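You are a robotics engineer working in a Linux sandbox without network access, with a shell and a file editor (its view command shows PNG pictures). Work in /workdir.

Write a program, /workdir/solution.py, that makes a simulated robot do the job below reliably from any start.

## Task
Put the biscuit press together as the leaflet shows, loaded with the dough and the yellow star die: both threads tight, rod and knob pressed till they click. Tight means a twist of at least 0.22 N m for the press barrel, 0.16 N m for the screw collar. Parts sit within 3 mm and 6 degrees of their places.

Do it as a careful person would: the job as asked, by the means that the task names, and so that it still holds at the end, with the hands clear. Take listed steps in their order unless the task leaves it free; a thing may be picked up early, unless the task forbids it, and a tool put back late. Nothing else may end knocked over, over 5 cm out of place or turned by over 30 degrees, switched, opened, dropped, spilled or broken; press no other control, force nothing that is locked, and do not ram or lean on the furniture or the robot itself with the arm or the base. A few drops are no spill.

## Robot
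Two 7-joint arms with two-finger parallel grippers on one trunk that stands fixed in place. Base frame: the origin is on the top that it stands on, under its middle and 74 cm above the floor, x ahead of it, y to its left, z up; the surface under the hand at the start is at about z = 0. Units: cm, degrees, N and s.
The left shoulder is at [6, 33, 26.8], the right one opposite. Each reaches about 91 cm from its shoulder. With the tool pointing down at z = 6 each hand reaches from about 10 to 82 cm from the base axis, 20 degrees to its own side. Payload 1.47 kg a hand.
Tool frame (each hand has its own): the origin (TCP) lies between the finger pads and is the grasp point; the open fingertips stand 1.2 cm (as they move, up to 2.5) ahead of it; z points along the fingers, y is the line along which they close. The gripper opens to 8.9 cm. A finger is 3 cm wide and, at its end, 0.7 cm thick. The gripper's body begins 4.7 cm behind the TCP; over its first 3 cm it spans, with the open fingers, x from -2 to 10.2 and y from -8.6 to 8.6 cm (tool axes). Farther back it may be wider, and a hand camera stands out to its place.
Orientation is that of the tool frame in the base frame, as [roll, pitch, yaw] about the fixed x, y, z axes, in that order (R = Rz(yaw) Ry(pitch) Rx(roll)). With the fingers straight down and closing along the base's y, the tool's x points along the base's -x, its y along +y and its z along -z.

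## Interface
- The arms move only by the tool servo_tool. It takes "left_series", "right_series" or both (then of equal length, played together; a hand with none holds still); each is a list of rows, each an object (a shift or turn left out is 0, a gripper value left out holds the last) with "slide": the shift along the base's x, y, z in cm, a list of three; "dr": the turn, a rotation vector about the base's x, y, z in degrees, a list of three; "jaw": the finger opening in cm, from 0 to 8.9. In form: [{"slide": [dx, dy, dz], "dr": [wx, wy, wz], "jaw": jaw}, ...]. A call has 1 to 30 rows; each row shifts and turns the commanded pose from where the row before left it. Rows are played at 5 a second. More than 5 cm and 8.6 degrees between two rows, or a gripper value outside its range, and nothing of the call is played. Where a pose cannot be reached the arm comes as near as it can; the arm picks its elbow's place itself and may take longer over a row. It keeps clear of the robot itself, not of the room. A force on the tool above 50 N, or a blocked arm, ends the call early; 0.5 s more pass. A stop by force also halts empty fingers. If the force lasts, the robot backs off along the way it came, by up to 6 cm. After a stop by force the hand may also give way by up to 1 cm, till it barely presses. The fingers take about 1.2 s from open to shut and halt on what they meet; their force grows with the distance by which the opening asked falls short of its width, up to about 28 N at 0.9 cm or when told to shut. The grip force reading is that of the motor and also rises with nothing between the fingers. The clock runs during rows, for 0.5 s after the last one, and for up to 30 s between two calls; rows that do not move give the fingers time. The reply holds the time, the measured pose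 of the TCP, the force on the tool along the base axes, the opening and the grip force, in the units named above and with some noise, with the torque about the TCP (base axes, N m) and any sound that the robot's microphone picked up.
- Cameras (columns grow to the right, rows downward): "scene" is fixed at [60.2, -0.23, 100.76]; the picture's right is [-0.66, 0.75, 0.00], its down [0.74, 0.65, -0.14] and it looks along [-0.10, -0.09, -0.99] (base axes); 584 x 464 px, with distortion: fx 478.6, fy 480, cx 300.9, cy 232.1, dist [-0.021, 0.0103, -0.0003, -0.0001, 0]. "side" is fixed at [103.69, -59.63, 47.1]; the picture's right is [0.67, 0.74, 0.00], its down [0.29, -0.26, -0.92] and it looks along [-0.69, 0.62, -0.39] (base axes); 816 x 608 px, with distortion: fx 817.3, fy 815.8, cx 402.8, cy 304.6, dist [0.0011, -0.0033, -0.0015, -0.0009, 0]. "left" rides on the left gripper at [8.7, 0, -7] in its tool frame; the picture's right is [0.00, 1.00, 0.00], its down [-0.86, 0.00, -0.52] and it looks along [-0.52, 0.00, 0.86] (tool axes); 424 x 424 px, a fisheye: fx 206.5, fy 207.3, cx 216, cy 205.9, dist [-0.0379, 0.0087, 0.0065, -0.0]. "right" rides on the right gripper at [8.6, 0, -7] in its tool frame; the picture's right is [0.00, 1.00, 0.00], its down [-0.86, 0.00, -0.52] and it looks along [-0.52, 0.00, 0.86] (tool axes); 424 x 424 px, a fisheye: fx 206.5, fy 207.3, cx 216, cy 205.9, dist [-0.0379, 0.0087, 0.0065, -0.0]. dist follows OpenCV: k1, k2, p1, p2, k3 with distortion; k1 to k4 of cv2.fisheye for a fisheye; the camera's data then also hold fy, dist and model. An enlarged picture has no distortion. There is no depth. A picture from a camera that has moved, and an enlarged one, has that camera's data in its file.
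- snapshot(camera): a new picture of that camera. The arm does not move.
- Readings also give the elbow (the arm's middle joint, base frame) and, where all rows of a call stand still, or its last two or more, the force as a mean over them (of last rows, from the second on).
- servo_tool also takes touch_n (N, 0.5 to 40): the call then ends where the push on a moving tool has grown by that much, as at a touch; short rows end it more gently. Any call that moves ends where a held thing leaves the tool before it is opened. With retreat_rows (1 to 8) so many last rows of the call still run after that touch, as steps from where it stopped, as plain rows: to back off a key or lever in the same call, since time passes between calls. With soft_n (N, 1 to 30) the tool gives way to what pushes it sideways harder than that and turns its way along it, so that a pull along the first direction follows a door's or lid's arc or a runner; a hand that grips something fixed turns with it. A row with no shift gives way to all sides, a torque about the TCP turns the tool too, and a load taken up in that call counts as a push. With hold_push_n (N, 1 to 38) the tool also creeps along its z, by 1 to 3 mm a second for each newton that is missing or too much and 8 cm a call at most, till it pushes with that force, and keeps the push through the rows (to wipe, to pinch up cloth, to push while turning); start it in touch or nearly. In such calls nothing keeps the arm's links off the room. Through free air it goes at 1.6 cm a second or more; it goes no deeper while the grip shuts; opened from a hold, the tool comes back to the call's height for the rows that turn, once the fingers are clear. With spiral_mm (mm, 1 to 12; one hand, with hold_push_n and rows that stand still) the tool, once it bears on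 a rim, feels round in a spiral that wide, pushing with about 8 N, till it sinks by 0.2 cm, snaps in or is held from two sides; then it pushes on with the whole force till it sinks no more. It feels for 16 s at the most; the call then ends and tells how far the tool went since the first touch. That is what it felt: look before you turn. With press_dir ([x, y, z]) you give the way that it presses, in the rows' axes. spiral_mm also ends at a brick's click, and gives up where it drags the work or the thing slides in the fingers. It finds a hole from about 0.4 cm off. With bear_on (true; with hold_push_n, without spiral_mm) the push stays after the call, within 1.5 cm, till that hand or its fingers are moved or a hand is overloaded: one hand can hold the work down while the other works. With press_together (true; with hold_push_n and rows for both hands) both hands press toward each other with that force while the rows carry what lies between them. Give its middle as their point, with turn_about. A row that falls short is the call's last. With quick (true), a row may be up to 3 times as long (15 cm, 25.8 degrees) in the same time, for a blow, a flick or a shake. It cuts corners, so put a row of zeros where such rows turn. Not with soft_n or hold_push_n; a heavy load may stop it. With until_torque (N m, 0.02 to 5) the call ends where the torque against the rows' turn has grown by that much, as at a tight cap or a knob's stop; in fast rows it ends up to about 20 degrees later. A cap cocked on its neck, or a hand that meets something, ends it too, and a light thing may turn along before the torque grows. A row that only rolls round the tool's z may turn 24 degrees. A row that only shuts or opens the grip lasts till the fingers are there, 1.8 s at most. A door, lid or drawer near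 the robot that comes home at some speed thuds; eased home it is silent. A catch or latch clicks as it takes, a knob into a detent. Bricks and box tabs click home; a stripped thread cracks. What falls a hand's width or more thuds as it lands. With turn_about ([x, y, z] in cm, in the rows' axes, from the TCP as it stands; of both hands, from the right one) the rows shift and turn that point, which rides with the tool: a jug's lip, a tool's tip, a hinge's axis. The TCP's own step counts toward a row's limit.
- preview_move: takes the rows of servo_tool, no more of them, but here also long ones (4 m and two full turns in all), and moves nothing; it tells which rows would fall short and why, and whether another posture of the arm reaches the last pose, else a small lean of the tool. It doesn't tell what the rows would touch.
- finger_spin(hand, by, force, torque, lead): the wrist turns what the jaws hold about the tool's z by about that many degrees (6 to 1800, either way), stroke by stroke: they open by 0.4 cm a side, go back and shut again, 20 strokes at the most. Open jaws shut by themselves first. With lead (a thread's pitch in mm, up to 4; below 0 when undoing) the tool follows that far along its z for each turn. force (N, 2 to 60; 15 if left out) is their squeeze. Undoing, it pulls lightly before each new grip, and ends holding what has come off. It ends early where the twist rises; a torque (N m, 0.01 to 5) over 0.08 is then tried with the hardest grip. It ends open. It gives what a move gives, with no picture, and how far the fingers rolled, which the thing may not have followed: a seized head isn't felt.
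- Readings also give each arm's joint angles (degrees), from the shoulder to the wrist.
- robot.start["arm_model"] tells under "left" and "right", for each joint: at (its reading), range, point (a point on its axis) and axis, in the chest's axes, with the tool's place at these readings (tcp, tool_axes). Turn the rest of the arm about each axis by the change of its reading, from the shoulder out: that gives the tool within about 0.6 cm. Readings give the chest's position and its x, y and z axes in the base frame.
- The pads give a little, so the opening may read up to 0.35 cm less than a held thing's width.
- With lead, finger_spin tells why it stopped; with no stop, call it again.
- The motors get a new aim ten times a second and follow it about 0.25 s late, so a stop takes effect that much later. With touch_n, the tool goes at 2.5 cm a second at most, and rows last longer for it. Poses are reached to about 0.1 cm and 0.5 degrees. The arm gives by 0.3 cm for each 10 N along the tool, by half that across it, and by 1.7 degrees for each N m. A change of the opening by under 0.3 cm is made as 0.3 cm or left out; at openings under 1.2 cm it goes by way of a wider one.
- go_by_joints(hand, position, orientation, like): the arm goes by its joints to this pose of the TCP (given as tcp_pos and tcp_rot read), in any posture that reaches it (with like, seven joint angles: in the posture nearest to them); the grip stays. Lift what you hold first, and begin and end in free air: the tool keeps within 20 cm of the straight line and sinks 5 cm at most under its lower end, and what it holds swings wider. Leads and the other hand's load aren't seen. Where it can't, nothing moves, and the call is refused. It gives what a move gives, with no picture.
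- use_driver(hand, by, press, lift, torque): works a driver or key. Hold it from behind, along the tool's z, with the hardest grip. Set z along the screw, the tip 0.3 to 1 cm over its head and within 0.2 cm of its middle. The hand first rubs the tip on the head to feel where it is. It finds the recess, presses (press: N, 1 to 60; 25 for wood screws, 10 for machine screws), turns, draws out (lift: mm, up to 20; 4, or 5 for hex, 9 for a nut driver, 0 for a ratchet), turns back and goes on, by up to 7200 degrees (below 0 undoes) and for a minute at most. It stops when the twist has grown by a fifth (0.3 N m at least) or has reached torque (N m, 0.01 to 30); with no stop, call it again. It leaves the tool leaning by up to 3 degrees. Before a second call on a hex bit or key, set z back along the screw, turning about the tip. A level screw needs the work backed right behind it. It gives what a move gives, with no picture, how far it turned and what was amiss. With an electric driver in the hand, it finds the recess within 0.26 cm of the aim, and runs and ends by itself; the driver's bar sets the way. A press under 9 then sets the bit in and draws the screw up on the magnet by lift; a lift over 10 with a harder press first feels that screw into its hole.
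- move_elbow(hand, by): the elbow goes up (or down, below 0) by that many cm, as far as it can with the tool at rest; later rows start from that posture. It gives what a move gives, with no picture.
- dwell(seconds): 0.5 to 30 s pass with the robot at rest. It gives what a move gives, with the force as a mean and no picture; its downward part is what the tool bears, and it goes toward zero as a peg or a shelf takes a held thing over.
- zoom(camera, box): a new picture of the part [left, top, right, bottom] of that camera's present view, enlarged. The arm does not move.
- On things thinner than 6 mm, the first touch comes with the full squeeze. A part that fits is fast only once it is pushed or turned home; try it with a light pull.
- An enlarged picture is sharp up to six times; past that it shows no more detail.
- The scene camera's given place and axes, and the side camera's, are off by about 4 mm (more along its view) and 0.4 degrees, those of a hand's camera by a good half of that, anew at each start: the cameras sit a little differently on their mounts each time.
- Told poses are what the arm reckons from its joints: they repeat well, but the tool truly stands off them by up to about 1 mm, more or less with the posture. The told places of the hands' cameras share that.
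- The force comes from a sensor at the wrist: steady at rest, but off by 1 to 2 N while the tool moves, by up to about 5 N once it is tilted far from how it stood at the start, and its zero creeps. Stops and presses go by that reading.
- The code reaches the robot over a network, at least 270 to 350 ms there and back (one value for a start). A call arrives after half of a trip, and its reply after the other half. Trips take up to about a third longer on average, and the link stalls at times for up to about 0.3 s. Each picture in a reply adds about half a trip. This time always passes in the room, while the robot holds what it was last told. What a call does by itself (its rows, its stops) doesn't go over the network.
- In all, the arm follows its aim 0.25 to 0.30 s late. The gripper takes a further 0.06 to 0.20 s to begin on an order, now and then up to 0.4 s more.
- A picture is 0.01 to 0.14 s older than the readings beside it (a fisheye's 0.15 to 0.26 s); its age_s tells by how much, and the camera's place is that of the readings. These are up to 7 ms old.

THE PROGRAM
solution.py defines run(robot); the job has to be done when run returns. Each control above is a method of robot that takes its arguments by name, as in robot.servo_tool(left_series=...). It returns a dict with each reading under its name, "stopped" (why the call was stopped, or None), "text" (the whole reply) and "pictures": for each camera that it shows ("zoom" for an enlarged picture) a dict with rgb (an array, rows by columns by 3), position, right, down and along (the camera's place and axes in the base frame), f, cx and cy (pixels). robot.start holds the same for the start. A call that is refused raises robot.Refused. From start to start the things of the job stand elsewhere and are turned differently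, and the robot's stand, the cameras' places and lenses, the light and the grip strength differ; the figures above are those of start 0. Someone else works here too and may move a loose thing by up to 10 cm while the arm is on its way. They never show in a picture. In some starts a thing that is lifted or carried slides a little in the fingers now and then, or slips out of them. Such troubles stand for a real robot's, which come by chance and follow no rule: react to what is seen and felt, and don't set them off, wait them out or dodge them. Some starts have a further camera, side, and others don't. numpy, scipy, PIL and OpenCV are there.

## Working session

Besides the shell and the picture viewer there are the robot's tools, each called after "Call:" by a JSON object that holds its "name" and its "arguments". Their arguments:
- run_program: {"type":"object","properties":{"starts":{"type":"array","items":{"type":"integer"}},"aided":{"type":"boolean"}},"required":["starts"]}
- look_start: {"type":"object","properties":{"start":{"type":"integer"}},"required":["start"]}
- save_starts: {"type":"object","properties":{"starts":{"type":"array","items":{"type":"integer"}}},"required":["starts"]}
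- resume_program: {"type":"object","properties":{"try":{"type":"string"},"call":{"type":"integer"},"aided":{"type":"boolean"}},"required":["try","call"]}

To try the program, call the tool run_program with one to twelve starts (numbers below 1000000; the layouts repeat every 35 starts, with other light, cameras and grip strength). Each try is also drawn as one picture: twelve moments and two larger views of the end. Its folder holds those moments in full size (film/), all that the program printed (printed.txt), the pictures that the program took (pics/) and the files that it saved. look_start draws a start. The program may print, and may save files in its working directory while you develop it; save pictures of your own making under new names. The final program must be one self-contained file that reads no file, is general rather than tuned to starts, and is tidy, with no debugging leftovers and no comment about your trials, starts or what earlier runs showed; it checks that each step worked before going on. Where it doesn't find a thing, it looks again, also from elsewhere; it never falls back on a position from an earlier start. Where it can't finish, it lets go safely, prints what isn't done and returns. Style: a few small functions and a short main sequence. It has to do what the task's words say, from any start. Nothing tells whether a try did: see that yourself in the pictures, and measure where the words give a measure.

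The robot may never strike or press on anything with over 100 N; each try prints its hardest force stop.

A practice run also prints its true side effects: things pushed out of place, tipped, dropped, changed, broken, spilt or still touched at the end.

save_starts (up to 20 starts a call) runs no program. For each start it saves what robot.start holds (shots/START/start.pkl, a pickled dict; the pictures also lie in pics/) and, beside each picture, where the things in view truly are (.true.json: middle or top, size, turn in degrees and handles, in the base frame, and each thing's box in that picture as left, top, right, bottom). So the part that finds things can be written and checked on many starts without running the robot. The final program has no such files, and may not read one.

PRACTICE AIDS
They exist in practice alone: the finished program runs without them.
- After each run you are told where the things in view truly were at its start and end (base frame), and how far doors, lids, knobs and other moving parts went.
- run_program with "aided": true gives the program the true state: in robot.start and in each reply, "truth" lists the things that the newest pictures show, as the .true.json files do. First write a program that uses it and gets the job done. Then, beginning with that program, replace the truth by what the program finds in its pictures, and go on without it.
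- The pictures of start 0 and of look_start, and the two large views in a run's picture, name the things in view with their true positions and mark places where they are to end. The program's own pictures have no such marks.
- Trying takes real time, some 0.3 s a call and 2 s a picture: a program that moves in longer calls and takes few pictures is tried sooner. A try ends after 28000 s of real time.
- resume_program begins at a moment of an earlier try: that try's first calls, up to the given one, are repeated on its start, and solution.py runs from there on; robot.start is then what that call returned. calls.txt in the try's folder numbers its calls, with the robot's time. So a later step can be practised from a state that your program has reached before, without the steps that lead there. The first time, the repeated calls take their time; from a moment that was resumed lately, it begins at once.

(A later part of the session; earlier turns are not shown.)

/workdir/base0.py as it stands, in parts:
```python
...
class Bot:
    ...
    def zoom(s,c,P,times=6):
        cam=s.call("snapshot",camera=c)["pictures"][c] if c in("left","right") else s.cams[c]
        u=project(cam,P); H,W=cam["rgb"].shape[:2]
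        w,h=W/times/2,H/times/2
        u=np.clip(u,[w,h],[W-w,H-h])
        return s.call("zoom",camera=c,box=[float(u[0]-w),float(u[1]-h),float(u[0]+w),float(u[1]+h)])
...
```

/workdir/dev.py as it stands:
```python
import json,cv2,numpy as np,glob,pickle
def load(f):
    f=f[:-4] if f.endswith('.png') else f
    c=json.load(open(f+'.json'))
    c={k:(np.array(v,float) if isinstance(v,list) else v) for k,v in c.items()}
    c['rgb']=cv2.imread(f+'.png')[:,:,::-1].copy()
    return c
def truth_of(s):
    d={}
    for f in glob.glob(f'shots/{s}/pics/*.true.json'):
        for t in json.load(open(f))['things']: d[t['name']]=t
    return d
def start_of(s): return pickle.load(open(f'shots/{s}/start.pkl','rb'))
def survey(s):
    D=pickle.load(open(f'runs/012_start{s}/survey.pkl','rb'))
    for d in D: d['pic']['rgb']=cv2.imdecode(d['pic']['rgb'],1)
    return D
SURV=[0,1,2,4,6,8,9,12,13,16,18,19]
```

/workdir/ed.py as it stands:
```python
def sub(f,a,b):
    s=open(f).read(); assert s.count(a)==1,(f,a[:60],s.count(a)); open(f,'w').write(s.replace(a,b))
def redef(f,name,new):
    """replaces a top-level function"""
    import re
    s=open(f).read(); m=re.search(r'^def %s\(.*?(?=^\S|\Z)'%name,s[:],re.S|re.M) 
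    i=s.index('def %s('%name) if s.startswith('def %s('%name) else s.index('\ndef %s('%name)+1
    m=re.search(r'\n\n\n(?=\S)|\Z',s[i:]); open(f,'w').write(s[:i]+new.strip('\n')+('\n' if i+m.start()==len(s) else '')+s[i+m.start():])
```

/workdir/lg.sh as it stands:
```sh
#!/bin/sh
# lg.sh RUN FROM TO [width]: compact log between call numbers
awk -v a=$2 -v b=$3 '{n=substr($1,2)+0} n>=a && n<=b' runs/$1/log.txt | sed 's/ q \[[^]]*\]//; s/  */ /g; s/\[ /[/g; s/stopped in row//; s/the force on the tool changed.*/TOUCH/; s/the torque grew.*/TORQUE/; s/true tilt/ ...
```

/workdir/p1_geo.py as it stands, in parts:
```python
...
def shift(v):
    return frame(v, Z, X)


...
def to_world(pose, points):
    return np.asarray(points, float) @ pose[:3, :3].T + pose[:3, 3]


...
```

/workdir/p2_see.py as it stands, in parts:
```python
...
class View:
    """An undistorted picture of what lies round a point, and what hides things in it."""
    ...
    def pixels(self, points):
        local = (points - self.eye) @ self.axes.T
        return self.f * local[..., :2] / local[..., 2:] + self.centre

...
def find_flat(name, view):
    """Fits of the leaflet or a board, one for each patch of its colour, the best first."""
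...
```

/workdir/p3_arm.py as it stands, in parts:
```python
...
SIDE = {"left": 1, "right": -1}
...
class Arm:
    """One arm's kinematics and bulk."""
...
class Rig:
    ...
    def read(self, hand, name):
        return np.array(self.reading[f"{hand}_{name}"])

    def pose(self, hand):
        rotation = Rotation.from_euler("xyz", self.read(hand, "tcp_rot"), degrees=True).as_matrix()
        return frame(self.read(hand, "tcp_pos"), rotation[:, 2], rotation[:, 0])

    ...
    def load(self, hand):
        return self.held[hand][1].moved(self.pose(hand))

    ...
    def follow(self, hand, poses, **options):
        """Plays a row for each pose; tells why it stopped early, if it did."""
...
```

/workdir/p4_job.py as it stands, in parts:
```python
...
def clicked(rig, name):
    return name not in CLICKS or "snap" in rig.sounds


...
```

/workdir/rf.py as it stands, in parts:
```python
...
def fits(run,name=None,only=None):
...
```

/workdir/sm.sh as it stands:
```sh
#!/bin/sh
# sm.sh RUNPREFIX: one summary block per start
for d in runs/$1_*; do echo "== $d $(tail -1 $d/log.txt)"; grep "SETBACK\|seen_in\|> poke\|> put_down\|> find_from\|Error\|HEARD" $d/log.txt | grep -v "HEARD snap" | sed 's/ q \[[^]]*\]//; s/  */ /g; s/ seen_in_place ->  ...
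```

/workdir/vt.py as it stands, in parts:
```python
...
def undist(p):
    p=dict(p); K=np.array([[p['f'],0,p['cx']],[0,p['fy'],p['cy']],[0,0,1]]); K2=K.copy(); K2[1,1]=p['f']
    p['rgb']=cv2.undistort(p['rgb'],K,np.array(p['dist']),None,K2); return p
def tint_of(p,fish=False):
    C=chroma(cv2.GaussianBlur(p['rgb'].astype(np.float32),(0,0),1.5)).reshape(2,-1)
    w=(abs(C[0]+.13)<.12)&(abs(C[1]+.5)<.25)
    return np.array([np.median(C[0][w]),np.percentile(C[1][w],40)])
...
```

```bash
cd /workdir; sh sm.sh 022 | cut -c1-900; echo; sh lg.sh 022_start19 0 30 170 | tail -32
```

```text
== runs/022_start17 [573] cpu 42.762504817
[50] .84 z2.59,0.3;[50] > poke ['right', 'die'];[103] .72 z3.,0.2;[218] .76 z2.23,0.1;[252] .65 z1.97,2.0;[285] .80 z8.24,1.0;[324] .64 z10.33,2.6;[359] .90 z11.91,0.4;[495] .92 z11.25,0.1;[530] .82 z13.89,3.7;[572] .87 z19.73,0.5;
== runs/022_start18 [552] cpu 42.05524483
[48] .72 z1.39,0.6;[93] .79 z2.97,0.1;[194] .77 z2.2,0.4;[233] .80 z1.95,1.9;[266] .81 z8.31,0.7;[302] .69 z9.93,1.7;[337] .89 z11.84,0.6;[455] .90 z11.13,0.5;[490] .94 z13.71,5.7;[550] .81 z19.7,0.4;
== runs/022_start19 [29] cpu 0.934573401
[0] SETBACK in survey there is no free way for the arm;[3] SETBACK in survey there is no free way for the arm;[6] SETBACK in survey there is no free way for the arm;[9] SETBACK in survey there is no free way for the arm;[12] SETBACK in survey there is no free way for the arm;[15] SETBACK in survey there is no free way for the arm;[18] SETBACK in survey there is no free way for the arm;[21] SETBACK in survey there is no free way for the arm;[24] SETBACK in survey there is no free way for the arm;
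== runs/022_start36 [1280] cpu 76.056081298
[50] .66 z1.45,0.2;[67] SETBACK in hand_over the barrel slipped from the fingers;[117] .78 z2.99,0.6;[219] .78 z2.29,1.0;[235] SETBACK in pick_up the dough slipped from the fingers;[289] .76 z1.73,1.5;[325] .85 z8.3,1.0;[362] SETBACK in put_in the rod did not click;[398] .70 z9.87,2.1;[398] > poke ['left', 'rod'];[441] .91 z12.08,0.1;[554] .89 z11.21,0.7;[560] > find_from_elsewhere ['spring'];[620] .67 z13.76,4.0;[668] .86 z19.51,0.2;[668] > poke ['left', 'knob'];[688] .83 z19.5,2.1;[688] > poke ['right', 'knob'];[709] .87 z19.47,0.1;[709] > poke ['left', 'knob'];[725] SETBACK in check the knob is not seen in its place;[736] .83 z19.5,2.3;[736] > poke ['right', 'knob'];[758] .87 z19.51,0.3;[758] > poke ['left', 'knob'];[778] .83 z19.49,2.0;[778] > poke ['right', 'knob'];[795] SETBACK in check the knob is not seen in its place;[806] .87 z19.49,0.2;[806] > poke ['left', 'knob'];[827] .83 z
== runs/022_start39 [670] cpu 81.86185178
[50] .64 z1.44,0.4;[98] .78 z2.98,0.7;[222] .80 z2.29,0.2;[272] .70 z1.52,2.3;[308] .82 z8.24,1.1;[328] SETBACK in line_up the rod slipped from the fingers;[347] SETBACK in pick_up stopped in row 10 (left hand): the force on the tool changed by as much as was asked;;[404] .68 z10.03,2.4;[442] .91 z11.87,0.6;[556] .91 z11.25,0.3;[562] > find_from_elsewhere ['spring'];[630] .85 z13.7,2.5;[669] .86 z19.7,0.8;
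== runs/022_start8 [600] cpu 45.773089676
[48] .65 z1.42,0.4;[95] SETBACK in line_up the barrel did not come into line;[121] .82 z2.94,1.2;[232] .76 z2.29,0.5;[265] .74 z1.98,1.2;[298] .78 z8.25,1.1;[336] .61 z9.97,0.9;[371] .91 z11.86,1.0;[506] .91 z11.32,0.3;[544] .87 z13.97,5.2;[554] SETBACK in pick_up the knob is no longer where it was;[598] .86 z19.51,0.2;

[12] > survey ['press', 'die']
[12] SETBACK in survey there is no free way for the arm
[12] > recover []
[14] t25 L jaw 8.9 [46.06 38.62 27.95] F [-0.1 0.1 0.1] Mz 0.0 op 8.88 0.1 
[15] t27 R jaw 8.9 [38.56 -6.85 28.62] F [0.1 -0.1 -0.2] Mz 0.0 op 8.88 0.0 
[15] > do_step ['die']
[15] > survey ['press', 'die']
[15] SETBACK in survey there is no free way for the arm
[15] > recover []
[17] t31 L jaw 8.9 [46.06 38.62 27.95] F [0.1 0. -0.3] Mz 0.0 op 8.88 0.1 
[18] t32 R jaw 8.9 [38.56 -6.85 28.62] F [-0.1 -0.1 0. ] Mz 0.0 op 8.88 0.2 
[18] > do_step ['die']
[18] > survey ['press', 'die']
[18] SETBACK in survey there is no free way for the arm
[18] > recover []
[20] t36 L jaw 8.9 [46.06 38.62 27.95] F [-0.1 0.1 0. ] Mz 0.0 op 8.88 0.0 
[21] t38 R jaw 8.9 [38.56 -6.85 28.62] F [-0.1 0. 0. ] Mz 0.0 op 8.88 0.1 
[21] > do_step ['die']
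[21] > survey ['press', 'die']
[21] SETBACK in survey there is no free way for the arm
[21] > recover []
[23] t41 L jaw 8.9 [46.06 38.62 27.95] F [0.1 -0.2 0. ] Mz 0.0 op 8.88 0.0 
[24] t43 R jaw 8.9 [38.56 -6.85 28.62] F [0.1 -0.1 0.2] Mz -0.01 op 8.88 0.1 
[24] > do_step ['die']
[24] > survey ['press', 'die']
[24] SETBACK in survey there is no free way for the arm
[24] > recover []
[26] t47 L jaw 8.9 [46.06 38.62 27.95] F [-0.1 -0.2 -0.2] Mz 0.0 op 8.88 0.0 
[27] t49 R jaw 8.9 [38.56 -6.85 28.62] F [0.2 -0.1 0.1] Mz -0.01 op 8.88 0.0 
[28] t51 R joints [40.43 -24.14 30.99] F [0.1 0.3 -0.1] Mz 0.0 op 8.88 0.0 
[29] t54 R joints [34.97 -38.05 31.98] F [-0.3 0.4 -0.1] Mz 0.0 op 8.88 0.1 
[29] cpu 0.934573401
```

```bash
cd /workdir && for s in 17 36 39 18 8; do echo -n "$s rod: "; awk "/> lower \['[a-z]*', 'rod'/{f=1;next} /> check|> recover/{if(f)printf \"\n\"; f=0} f" runs/022_start$s/log.txt | grep --line-buffered " rows\|^$" | sed 's/ q \[[^]]*\]//; s/  */ /g' | awk '{gsub(/[][]/," "); print}' | awk 'NF==0{print "";next} {printf "%s/%s%s%s ", $8, $12, ($0~/snap/?"*":""), ($0~/STOP/?"T":"")}'; done
```

```text
17 rod: 18.99/-0.5 16.6/0.3T 16.51/3. 16.32/3.2 16.13/4.2 15.87/4. 15.72/5. 16.22/15.5* 16.45/5.3 25.99/-0.9 
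36 rod: 19.15/-0.1 16.75/0.9T 16.73/3.2 16.49/3.5 16.2/3.8 16.02/4.3 15.86/6.1 15.72/7.2 15.61/9.3 15.5/10.9 15.34/12.7 20.5/-0.4 
19.16/0.1 16.52/0.6 16.36/2.4 16.14/4. 16.01/5.2 15.8/4.6 15.63/6.1 15.48/8.3 15.38/10.8 15.26/11.9 15.14/13.5 15.26/18.4* 15.65/7.5 25.68/0.2 
39 rod: 19.07/0.2 16.4/2.1 16.21/2.9 16./3.6 15.82/5.1 16.13/14.2* 16.51/5.4 26.06/-0.2 
18 rod: 19.16/-0.3 16.7/0.8T 16.62/3. 16.4/3.7 16.23/3.1 16.04/4. 15.87/5.4 16.24/14.7* 16.59/5.7 25.89/-0.8 
8 rod: 19.12/0. 16.54/3.8 16.28/3.8 16.09/4.8 15.91/6.6 15.78/7.7 15.68/8.8 15.6/10.5 15.4/12.6 15.55/19.4* 15.91/4.6 26.05/0. 
```

```bash
cd /workdir
sh lg.sh 022_start36 344 363 110 | grep -v "fit\|joints"; sh lg.sh 022_start36 398 410 110 | grep "rows"; ls v/ | head -40; ls start0/pics; cat runs/022_start36/printed.txt | head -3; ls runs/022_start36
```

```text
[348] t692 L 1 rows [47.31 0.32 20.99] F [-0.9 0.7 -0.2] Mz -0.01 op 1.01 28.2 
[349] > lower ['left', 'rod']
[350] t694 L 4 rows [47.25 0.2 19.15] F [-0.7 0.5 -0.1] Mz -0.02 op 1.01 28.0 
[351] t700 L 23 rows [47.33 0.18 16.75] F [-1.2 0.6 0.9] Mz -0.01 op 1.01 27.6 STOP  23  TOUCH
[352] > press_down ['left', 'rod']
[353] t701 L 1 rows [47.31 0.16 16.73] F [-1. 1.1 3.2] Mz -0.01 op 1.01 27.8 
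[354] t702 L 1 rows [47.32 0.18 16.49] F [-1.2 0.5 3.5] Mz -0.02 op 1.01 27.8 
[355] t704 L 1 rows [47.35 0.18 16.2 ] F [-1.4 1.2 3.8] Mz -0.01 op 1.01 28.6 
[356] t705 L 1 rows [47.33 0.13 16.02] F [-0.4 0.9 4.3] Mz -0.01 op 1.01 28.6 
[357] t706 L 1 rows [47.36 0.14 15.86] F [-2.2 1.4 6.1] Mz 0.0 op 1.01 28.0 
[358] t707 L 1 rows [47.34 0.19 15.72] F [-1.3 0.6 7.2] Mz -0.01 op 1.01 27.6 
[359] t708 L 1 rows [47.34 0.18 15.61] F [-1.8 1.8 9.3] Mz -0.01 op 1.01 28.0 
[360] t709 L 1 rows [47.35 0.17 15.5 ] F [-2. 1.3 10.9] Mz -0.01 op 1.01 28.2 
[361] t710 L 1 rows [47.39 0.18 15.34] F [-2.9 1.7 12.7] Mz -0.01 op 1.01 27.8 
[362] t712 L 7 rows [47.21 0.31 20.5 ] F [-0.4 0.4 -0.4] Mz -0.02 op 1.01 27.6 
[362] SETBACK in put_in the rod did not click
[362] > recover []
[401] t783 L 27 rows [47.31 0.35 22.82] F [-0.6 0.5 0.3] Mz -0.01 op 0.0 23.3 
[402] t785 L 5 rows [47.22 0.42 26.89] F [-0.8 0.4 0.3] Mz -0.02 op 0.0 22.6 
a.jpg
a.png
b.png
f_15_barrel.pkl
f_15_barrel.png
m.png
000_left.json
000_left.png
000_right.json
000_right.png
000_scene.json
000_scene.png
000_side.json
000_side.png
Setback: the barrel slipped from the fingers.
Setback: the dough slipped from the fingers.
Setback: the rod did not click.
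calls.txt
film
film.png
fits.pkl
log.txt
o007_scene.jpg
o008_scene.jpg
o009_scene.jpg
o010_scene.jpg
o011_scene.jpg
o012_scene.jpg
o013_scene.jpg
o014_scene.jpg
o015_scene.jpg
o016_scene.jpg
o017_scene.jpg
o018_scene.jpg
o019_left.jpg
o020_right.jpg
o023_right.jpg
o025_right.jpg
o035_right.jpg
o036_left.jpg
o038_right.jpg
o039_left.jpg
o042_left.jpg
o050_left.jpg
o053_scene.jpg
o054_scene.jpg
o055_scene.jpg
o056_scene.jpg
o057_scene.jpg
o059_right.jpg
o061_right.jpg
o073_scene.jpg
o074_scene.jpg
o075_scene.jpg
o076_scene.jpg
o077_scene.jpg
o080_right.jpg
o082_right.jpg
o091_left.jpg
o093_left.jpg
o1010_scene.jpg
o1013_left.jpg
o1034_right.jpg
o103_left.jpg
o104_right.jpg
o1054_left.jpg
o106_left.jpg
o1078_scene.jpg
o107_right.jpg
o1081_left.jpg
o1101_right.jpg
o110_right.jpg
o1121_left.jpg
o1145_scene.jpg
o1148_left.jpg
o1168_right.jpg
o117_right.jpg
o1188_left.jpg
o120_scene.jpg
o1214_scene.jpg
o1217_left.jpg
o121_scene.jpg
o122_scene.jpg
o1237_right.jpg
o123_scene.jpg
o1257_left.jpg
o128_left.jpg
o131_left.jpg
o219_left.jpg
o222_scene.jpg
o223_scene.jpg
o224_scene.jpg
o225_scene.jpg
o226_scene.jpg
o228_right.jpg
o230_right.jpg
o241_scene.jpg
o242_scene.jpg
o243_scene.jpg
o244_scene.jpg
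o245_scene.jpg
o249_right.jpg
o251_right.jpg
o261_left.jpg
o263_left.jpg
o274_left.jpg
o275_right.jpg
o277_left.jpg
o278_right.jpg
o282_right.jpg
o289_right.jpg
o293_scene.jpg
o294_scene.jpg
o295_scene.jpg
o296_scene.jpg
o297_scene.jpg
o300_left.jpg
o302_left.jpg
o311_left.jpg
o312_right.jpg
o314_left.jpg
o315_right.jpg
o318_right.jpg
o325_right.jpg
o328_scene.jpg
o329_scene.jpg
o330_scene.jpg
o331_scene.jpg
o332_scene.jpg
o333_scene.jpg
o336_left.jpg
o338_left.jpg
o347_left.jpg
o349_left.jpg
o352_right.jpg
o369_scene.jpg
o370_scene.jpg
o371_scene.jpg
o372_scene.jpg
o376_left.jpg
o378_left.jpg
o381_right.jpg
o398_right.jpg
o406_scene.jpg
o407_scene.jpg
o408_scene.jpg
o409_scene.jpg
o410_scene.jpg
o414_left.jpg
o416_left.jpg
o426_left.jpg
o427_right.jpg
o429_left.jpg
o430_right.jpg
o434_right.jpg
o441_right.jpg
o444_scene.jpg
o445_scene.jpg
o446_scene.jpg
o447_scene.jpg
o452_left.jpg
o455_left.jpg
o554_left.jpg
o557_scene.jpg
o558_scene.jpg
o559_scene.jpg
o560_scene.jpg
o563_left.jpg
o564_left.jpg
o568_left.jpg
o570_left.jpg
o579_right.jpg
o581_right.jpg
o592_right.jpg
o593_left.jpg
o595_right.jpg
o596_left.jpg
o598_right.jpg
o599_left.jpg
o601_right.jpg
o602_left.jpg
o604_right.jpg
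o605_left.jpg
o607_right.jpg
o608_left.jpg
o613_left.jpg
o620_left.jpg
o623_scene.jpg
o624_scene.jpg
o628_left.jpg
o630_left.jpg
o639_left.jpg
o640_right.jpg
o642_left.jpg
o643_right.jpg
o646_right.jpg
o668_right.jpg
o688_left.jpg
o709_right.jpg
o733_scene.jpg
o736_left.jpg
o758_right.jpg
o778_left.jpg
o803_scene.jpg
o806_right.jpg
o827_left.jpg
o848_right.jpg
o872_scene.jpg
o875_left.jpg
o896_right.jpg
o917_left.jpg
o941_scene.jpg
o944_left.jpg
o965_right.jpg
o985_left.jpg
pics
printed.txt
solution.py
v019_left.pkl
v020_right.pkl
v035_right.pkl
v036_left.pkl
v038_right.pkl
v039_left.pkl
v042_left.pkl
v050_left.pkl
v091_left.pkl
v093_left.pkl
v1013_left.pkl
v1034_right.pkl
v103_left.pkl
v104_right.pkl
v1054_left.pkl
v106_left.pkl
v107_right.pkl
v1081_left.pkl
v1101_right.pkl
v110_right.pkl
v1121_left.pkl
v1148_left.pkl
v1168_right.pkl
v117_right.pkl
v1188_left.pkl
v1217_left.pkl
v1237_right.pkl
v1257_left.pkl
v128_left.pkl
v131_left.pkl
v219_left.pkl
v261_left.pkl
v263_left.pkl
v274_left.pkl
v275_right.pkl
v277_left.pkl
v278_right.pkl
v282_right.pkl
v289_right.pkl
v311_left.pkl
v312_right.pkl
v314_left.pkl
v315_right.pkl
v318_right.pkl
v325_right.pkl
v347_left.pkl
v349_left.pkl
v352_right.pkl
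v376_left.pkl
v378_left.pkl
v381_right.pkl
v398_right.pkl
v426_left.pkl
v427_right.pkl
v429_left.pkl
v430_right.pkl
v434_right.pkl
v441_right.pkl
v452_left.pkl
v455_left.pkl
v554_left.pkl
v579_right.pkl
v581_right.pkl
v592_right.pkl
v593_left.pkl
v595_right.pkl
v596_left.pkl
v598_right.pkl
v599_left.pkl
v601_right.pkl
v602_left.pkl
v604_right.pkl
v605_left.pkl
v607_right.pkl
v608_left.pkl
v613_left.pkl
v620_left.pkl
v639_left.pkl
v640_right.pkl
v642_left.pkl
v643_right.pkl
v646_right.pkl
v668_right.pkl
v688_left.pkl
v709_right.pkl
v736_left.pkl
v758_right.pkl
v778_left.pkl
v806_right.pkl
v827_left.pkl
v848_right.pkl
v875_left.pkl
v896_right.pkl
v917_left.pkl
v944_left.pkl
v965_right.pkl
v985_left.pkl
```

```bash
cd /workdir && cat > /tmp/c.py <<'E'
exec(open('rf.py').read())
import glob
# rectify the leaflet from the side picture of start 0 and from a hand view
p=undist(load('start0/pics/000_side.png')); q=undist(load('start0/pics/000_scene.png'))
S=start_of(0); p=undist({k:(np.array(v,float) if isinstance(v,list) else v) for k,v in S['pictures']['side'].items()})
v=View(p,tint_of(p),np.array([20.,0,13])); lf=find_flat('leaflet',v)[0]; print(lf.score,lf.pose)
a,b=np.meshgrid(np.linspace(-21,21,1400),np.linspace(-30.5,0,1000))
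P=to_world(lf.pose,np.c_[b.ravel(),a.ravel(),0*a.ravel()]).reshape(*a.shape,3)
cv2.imwrite('v/a.jpg',cv2.remap(p['rgb'],np.float32(v.pixels(P)),None,cv2.INTER_CUBIC)[:,:,::-1])
import pickle
for run in ['022_start36','022_start8']:
    last=None; out=[]
    with open(f'runs/{run}/fits.pkl','rb') as f:
        while True:
            try: r=pickle.load(f)
            except EOFError: break
            t=r['truth']; cur=(t['piston']['centre'][2],t['dough']['centre'][2],t['die']['centre'][2],t['rod']['centre'][2])
            if cur!=last and 5<cur[0]<11: out.append((r['n'],*cur))
            last=cur
    print(run,out)
E
python3 - < /tmp/c.py
```

```text
0.4247972071170807 [[  0.49  -0.02   0.87  28.71]
 [  0.01   1.     0.01 -18.7 ]
 [ -0.87   0.     0.49  -0.  ]
 [  0.     0.     0.     1.  ]]
022_start36 [(325, 10.1, 5.2, 1.8, 6.3), (347, 10.1, 5.2, 1.8, 19.9), (352, 10.1, 5.2, 1.8, 15.7), (376, 9.9, 5.1, 1.8, 19.9), (381, 9.9, 5.1, 1.8, 15.4), (398, 9.6, 5.0, 1.8, 15.1), (646, 9.7, 5.0, 1.8, 15.1), (668, 9.6, 5.0, 1.8, 15.1), (848, 9.7, 5.0, 1.8, 15.1), (875, 9.6, 5.0, 1.8, 15.1)]
022_start8 [(298, 10.1, 5.2, 1.8, 6.3), (316, 10.1, 5.2, 1.8, 19.9), (318, 10.1, 5.2, 1.8, 19.8), (321, 9.8, 5.1, 1.8, 15.4), (336, 9.9, 5.1, 1.8, 15.3)]
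```

View /workdir/v/a.jpg

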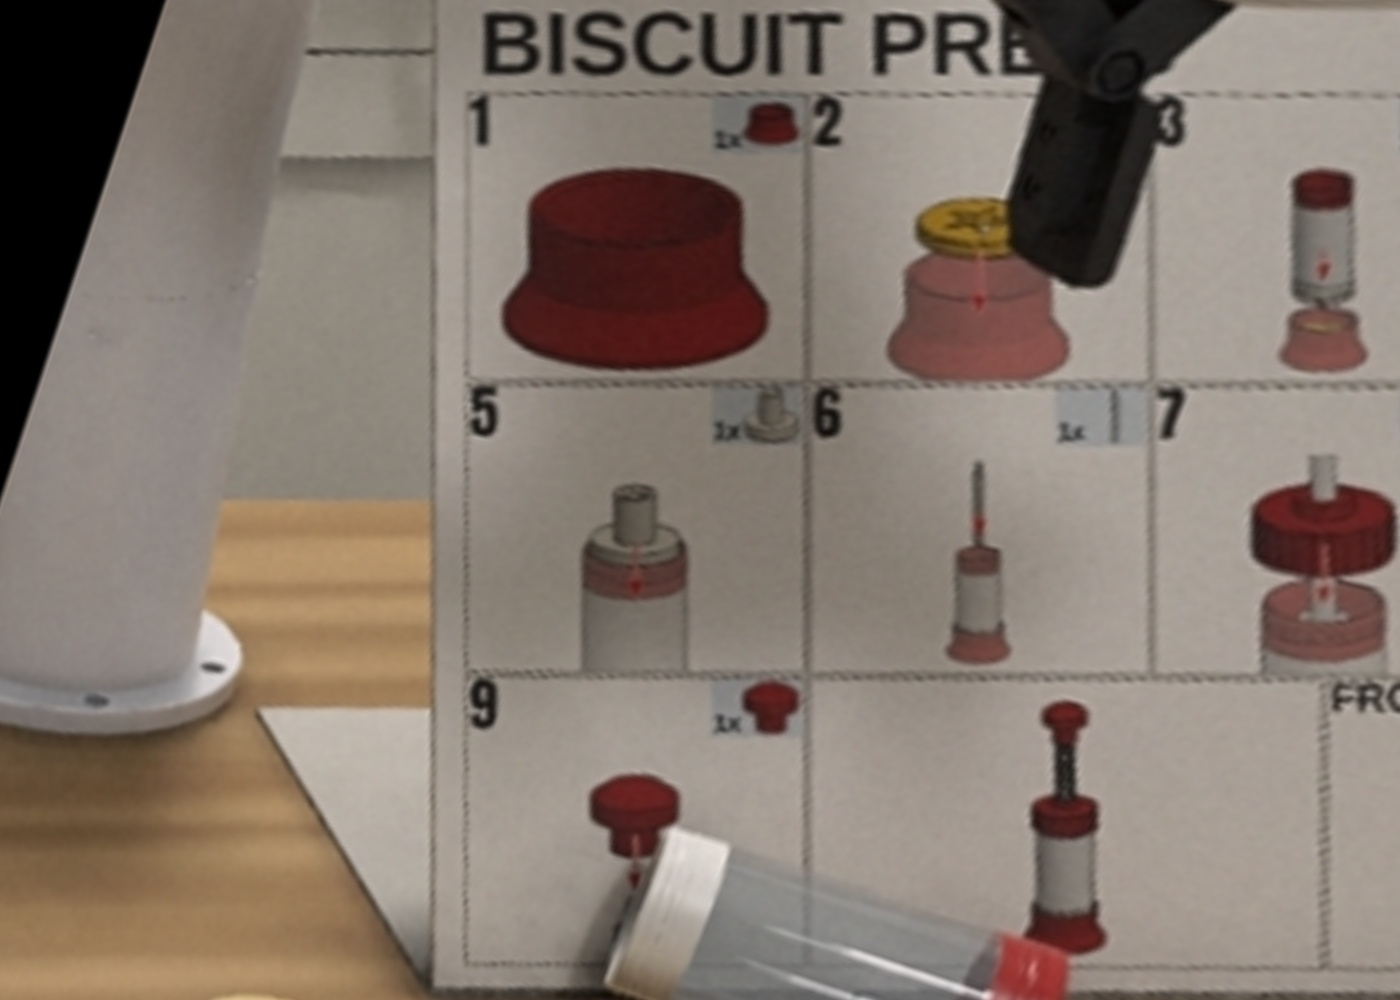

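```bash
cd /workdir && cat > exp.py <<'E'
import numpy as np
def run(robot):
    def show(tag, r, look=True):
        s = f"{tag} t{r['time']:.1f} z{r['left_tcp_pos'][2]:.2f} F{r['left_ft_force'][2]:.1f} {r.get('heard') or ''} {(r['stopped'] or '')[:30]}"
        if look:
            T = {t['name']: t for t in robot.zoom(camera='right', box=[150, 100, 300, 250]).get('truth', [])}
            s += ' ' + ' '.join(f"{n.split()[-1]} {T[n].get('foot_top_z')}" for n in ('star die', 'chilled dough log', 'piston', 'plunger rod') if n in T)
        print(s); return r
    def go(*dz, **k):
        return robot.servo_tool(left_series=[{'slide': [0, 0, d]} for d in dz], **k)
    show('start', robot.dwell(seconds=.5))
    EXPERIMENT
E
cat > mkexp.sh <<'E'
#!/bin/sh
# mkexp.sh 'python statements (one line each, ; separated)'
python3 - "$1" <<'P'
import sys
open('solution.py','w').write(open('exp.py').read().replace('EXPERIMENT',sys.argv[1].replace('\n','\n    ')))
P
E
sh mkexp.sh "for d in (-.5,-.5,-.3):
    show('step',go(d))
show('dwell',robot.dwell(seconds=8))
show('up',go(1.5)); show('down',go(-1.5)); show('step',go(-.25)); show('dwell',robot.dwell(seconds=8)); show('up',go(1.8))
show('down',go(-1.8)); show('step',go(-.25)); show('dwell',robot.dwell(seconds=8)); show('up',go(1))"; tail -8 solution.py
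```

```text
    def go(*dz, **k):
        return robot.servo_tool(left_series=[{'slide': [0, 0, d]} for d in dz], **k)
    show('start', robot.dwell(seconds=.5))
    for d in (-.5,-.5,-.3):
        show('step',go(d))
    show('dwell',robot.dwell(seconds=8))
    show('up',go(1.5)); show('down',go(-1.5)); show('step',go(-.25)); show('dwell',robot.dwell(seconds=8)); show('up',go(1.8))
    show('down',go(-1.8)); show('step',go(-.25)); show('dwell',robot.dwell(seconds=8)); show('up',go(1))
```

Call:
{"name": "resume_program", "arguments": {"try": "022_start36", "call": 352, "aided": true}}

```text
start 36: the program ran to its end; ended at 746 s after 28 calls; force stops 0; side effects: press rod is still touched; picture: runs/023_start36/film.png
truly, at the start (base frame, cm): press foot ring middle [47.7, -0.2, 1.7], turned 116.0 degrees; star die middle [53.5, -21.6, 2.4], turned 97.0 degrees; chilled dough log middle [43.3, -15.7, 4.1], turned 35.0 degrees; piston middle [34.7, 10.4, 2.4], turned 125.0 degrees; long spring middle [34.5, 33.7, 1.0], turned -173.0 degrees; press barrel middle [48.5, -30.4, 3.5], turned 175.0 degrees; plunger rod middle [36.1, 26.4, 6.3], turned 94.0 degrees; screw collar middle [52.4, 15.4, 2.3], turned -100.0 degrees; palm knob middle [52.7, 33.3, 1.6], turned 96.0 degrees; biscuit press leaflet middle [18.7, 5.4, 13.3], turned 89.0 degrees; plunger board middle [44.4, 22.0, 1.7], turned 94.0 degrees; flower die middle [56.7, -15.2, 2.4], turned 97.0 degrees; die board middle [49.0, -22.2, 1.0], turned 97.0 degrees; heart die middle [58.2, -27.1, 2.4], turned 97.0 degrees
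truly, at the end (base frame, cm): press foot ring middle [47.7, -0.1, 1.7], turned 113.0 degrees; star die middle [47.6, 0.0, 1.8], turned 43.0 degrees; chilled dough log middle [47.6, -0.2, 5.2], turned -157.0 degrees; piston middle [47.7, -0.1, 10.1], turned 89.0 degrees; long spring middle [34.5, 33.8, 1.0], turned -173.0 degrees; press barrel middle [47.7, -0.1, 7.3], turned 66.0 degrees; plunger rod middle [47.8, -0.2, 15.5], turned 61.0 degrees; screw collar middle [52.4, 15.4, 2.3], turned -101.0 degrees; palm knob middle [52.7, 33.3, 1.6], turned 96.0 degrees; flower die middle [56.7, -15.2, 2.4], turned 97.0 degrees; die board middle [49.0, -22.2, 1.0], turned 97.0 degrees; plunger board middle [44.4, 22.1, 1.7], turned 94.0 degrees; biscuit press leaflet middle [18.7, 5.4, 13.3], turned 89.0 degrees; heart die middle [58.2, -27.1, 2.4], turned 97.0 degrees
start t701.5 z16.76 F1.4   die [1.4, 2.1] log [2.1, 8.3] piston [8.3, 11.9] rod [10.4, 20.9]
step t703.1 z16.48 F4.2   die [1.4, 2.1] log [1.9, 8.2] piston [8.0, 11.6] rod [10.1, 20.6]
step t704.7 z16.03 F5.0   die [1.4, 2.1] log [1.7, 7.9] piston [7.5, 11.1] rod [9.7, 20.2]
step t706.3 z15.87 F5.4   die [1.4, 2.1] log [1.7, 7.9] piston [7.4, 11.0] rod [9.5, 20.0]
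dwell t715.7 z15.84 F5.2   die [1.4, 2.1] log [1.6, 7.9] piston [7.4, 11.0] rod [9.5, 20.0]
up t717.3 z16.95 F-0.2   die [1.4, 2.1] log [2.1, 8.3] piston [8.2, 11.8] rod [10.6, 21.1]
down t718.9 z16.03 F6.6   die [1.4, 2.1] log [1.7, 7.9] piston [7.4, 11.1] rod [9.6, 20.1]
step t720.5 z15.75 F6.7   die [1.4, 2.1] log [1.6, 7.8] piston [7.3, 10.9] rod [9.4, 19.9]
dwell t729.9 z15.73 F6.7   die [1.4, 2.1] log [1.6, 7.8] piston [7.3, 10.9] rod [9.4, 19.9]
up t731.5 z16.95 F-0.5   die [1.4, 2.1] log [2.1, 8.3] piston [8.2, 11.8] rod [10.6, 21.2]
down t733.1 z16.58 F21.0 snap  die [1.4, 2.1] log [2.1, 8.3] piston [8.2, 12.0] rod [10.3, 20.8]
step t734.7 z16.53 F22.9   die [1.4, 2.1] log [2.1, 8.3] piston [8.2, 12.0] rod [10.3, 20.8]
dwell t744.0 z16.51 F22.4   die [1.4, 2.1] log [2.1, 8.3] piston [8.2, 12.0] rod [10.3, 20.8]
up t745.7 z16.48 F8.0   die [1.4, 2.1] log [2.1, 8.3] piston [8.2, 11.9] rod [10.3, 20.8]
```

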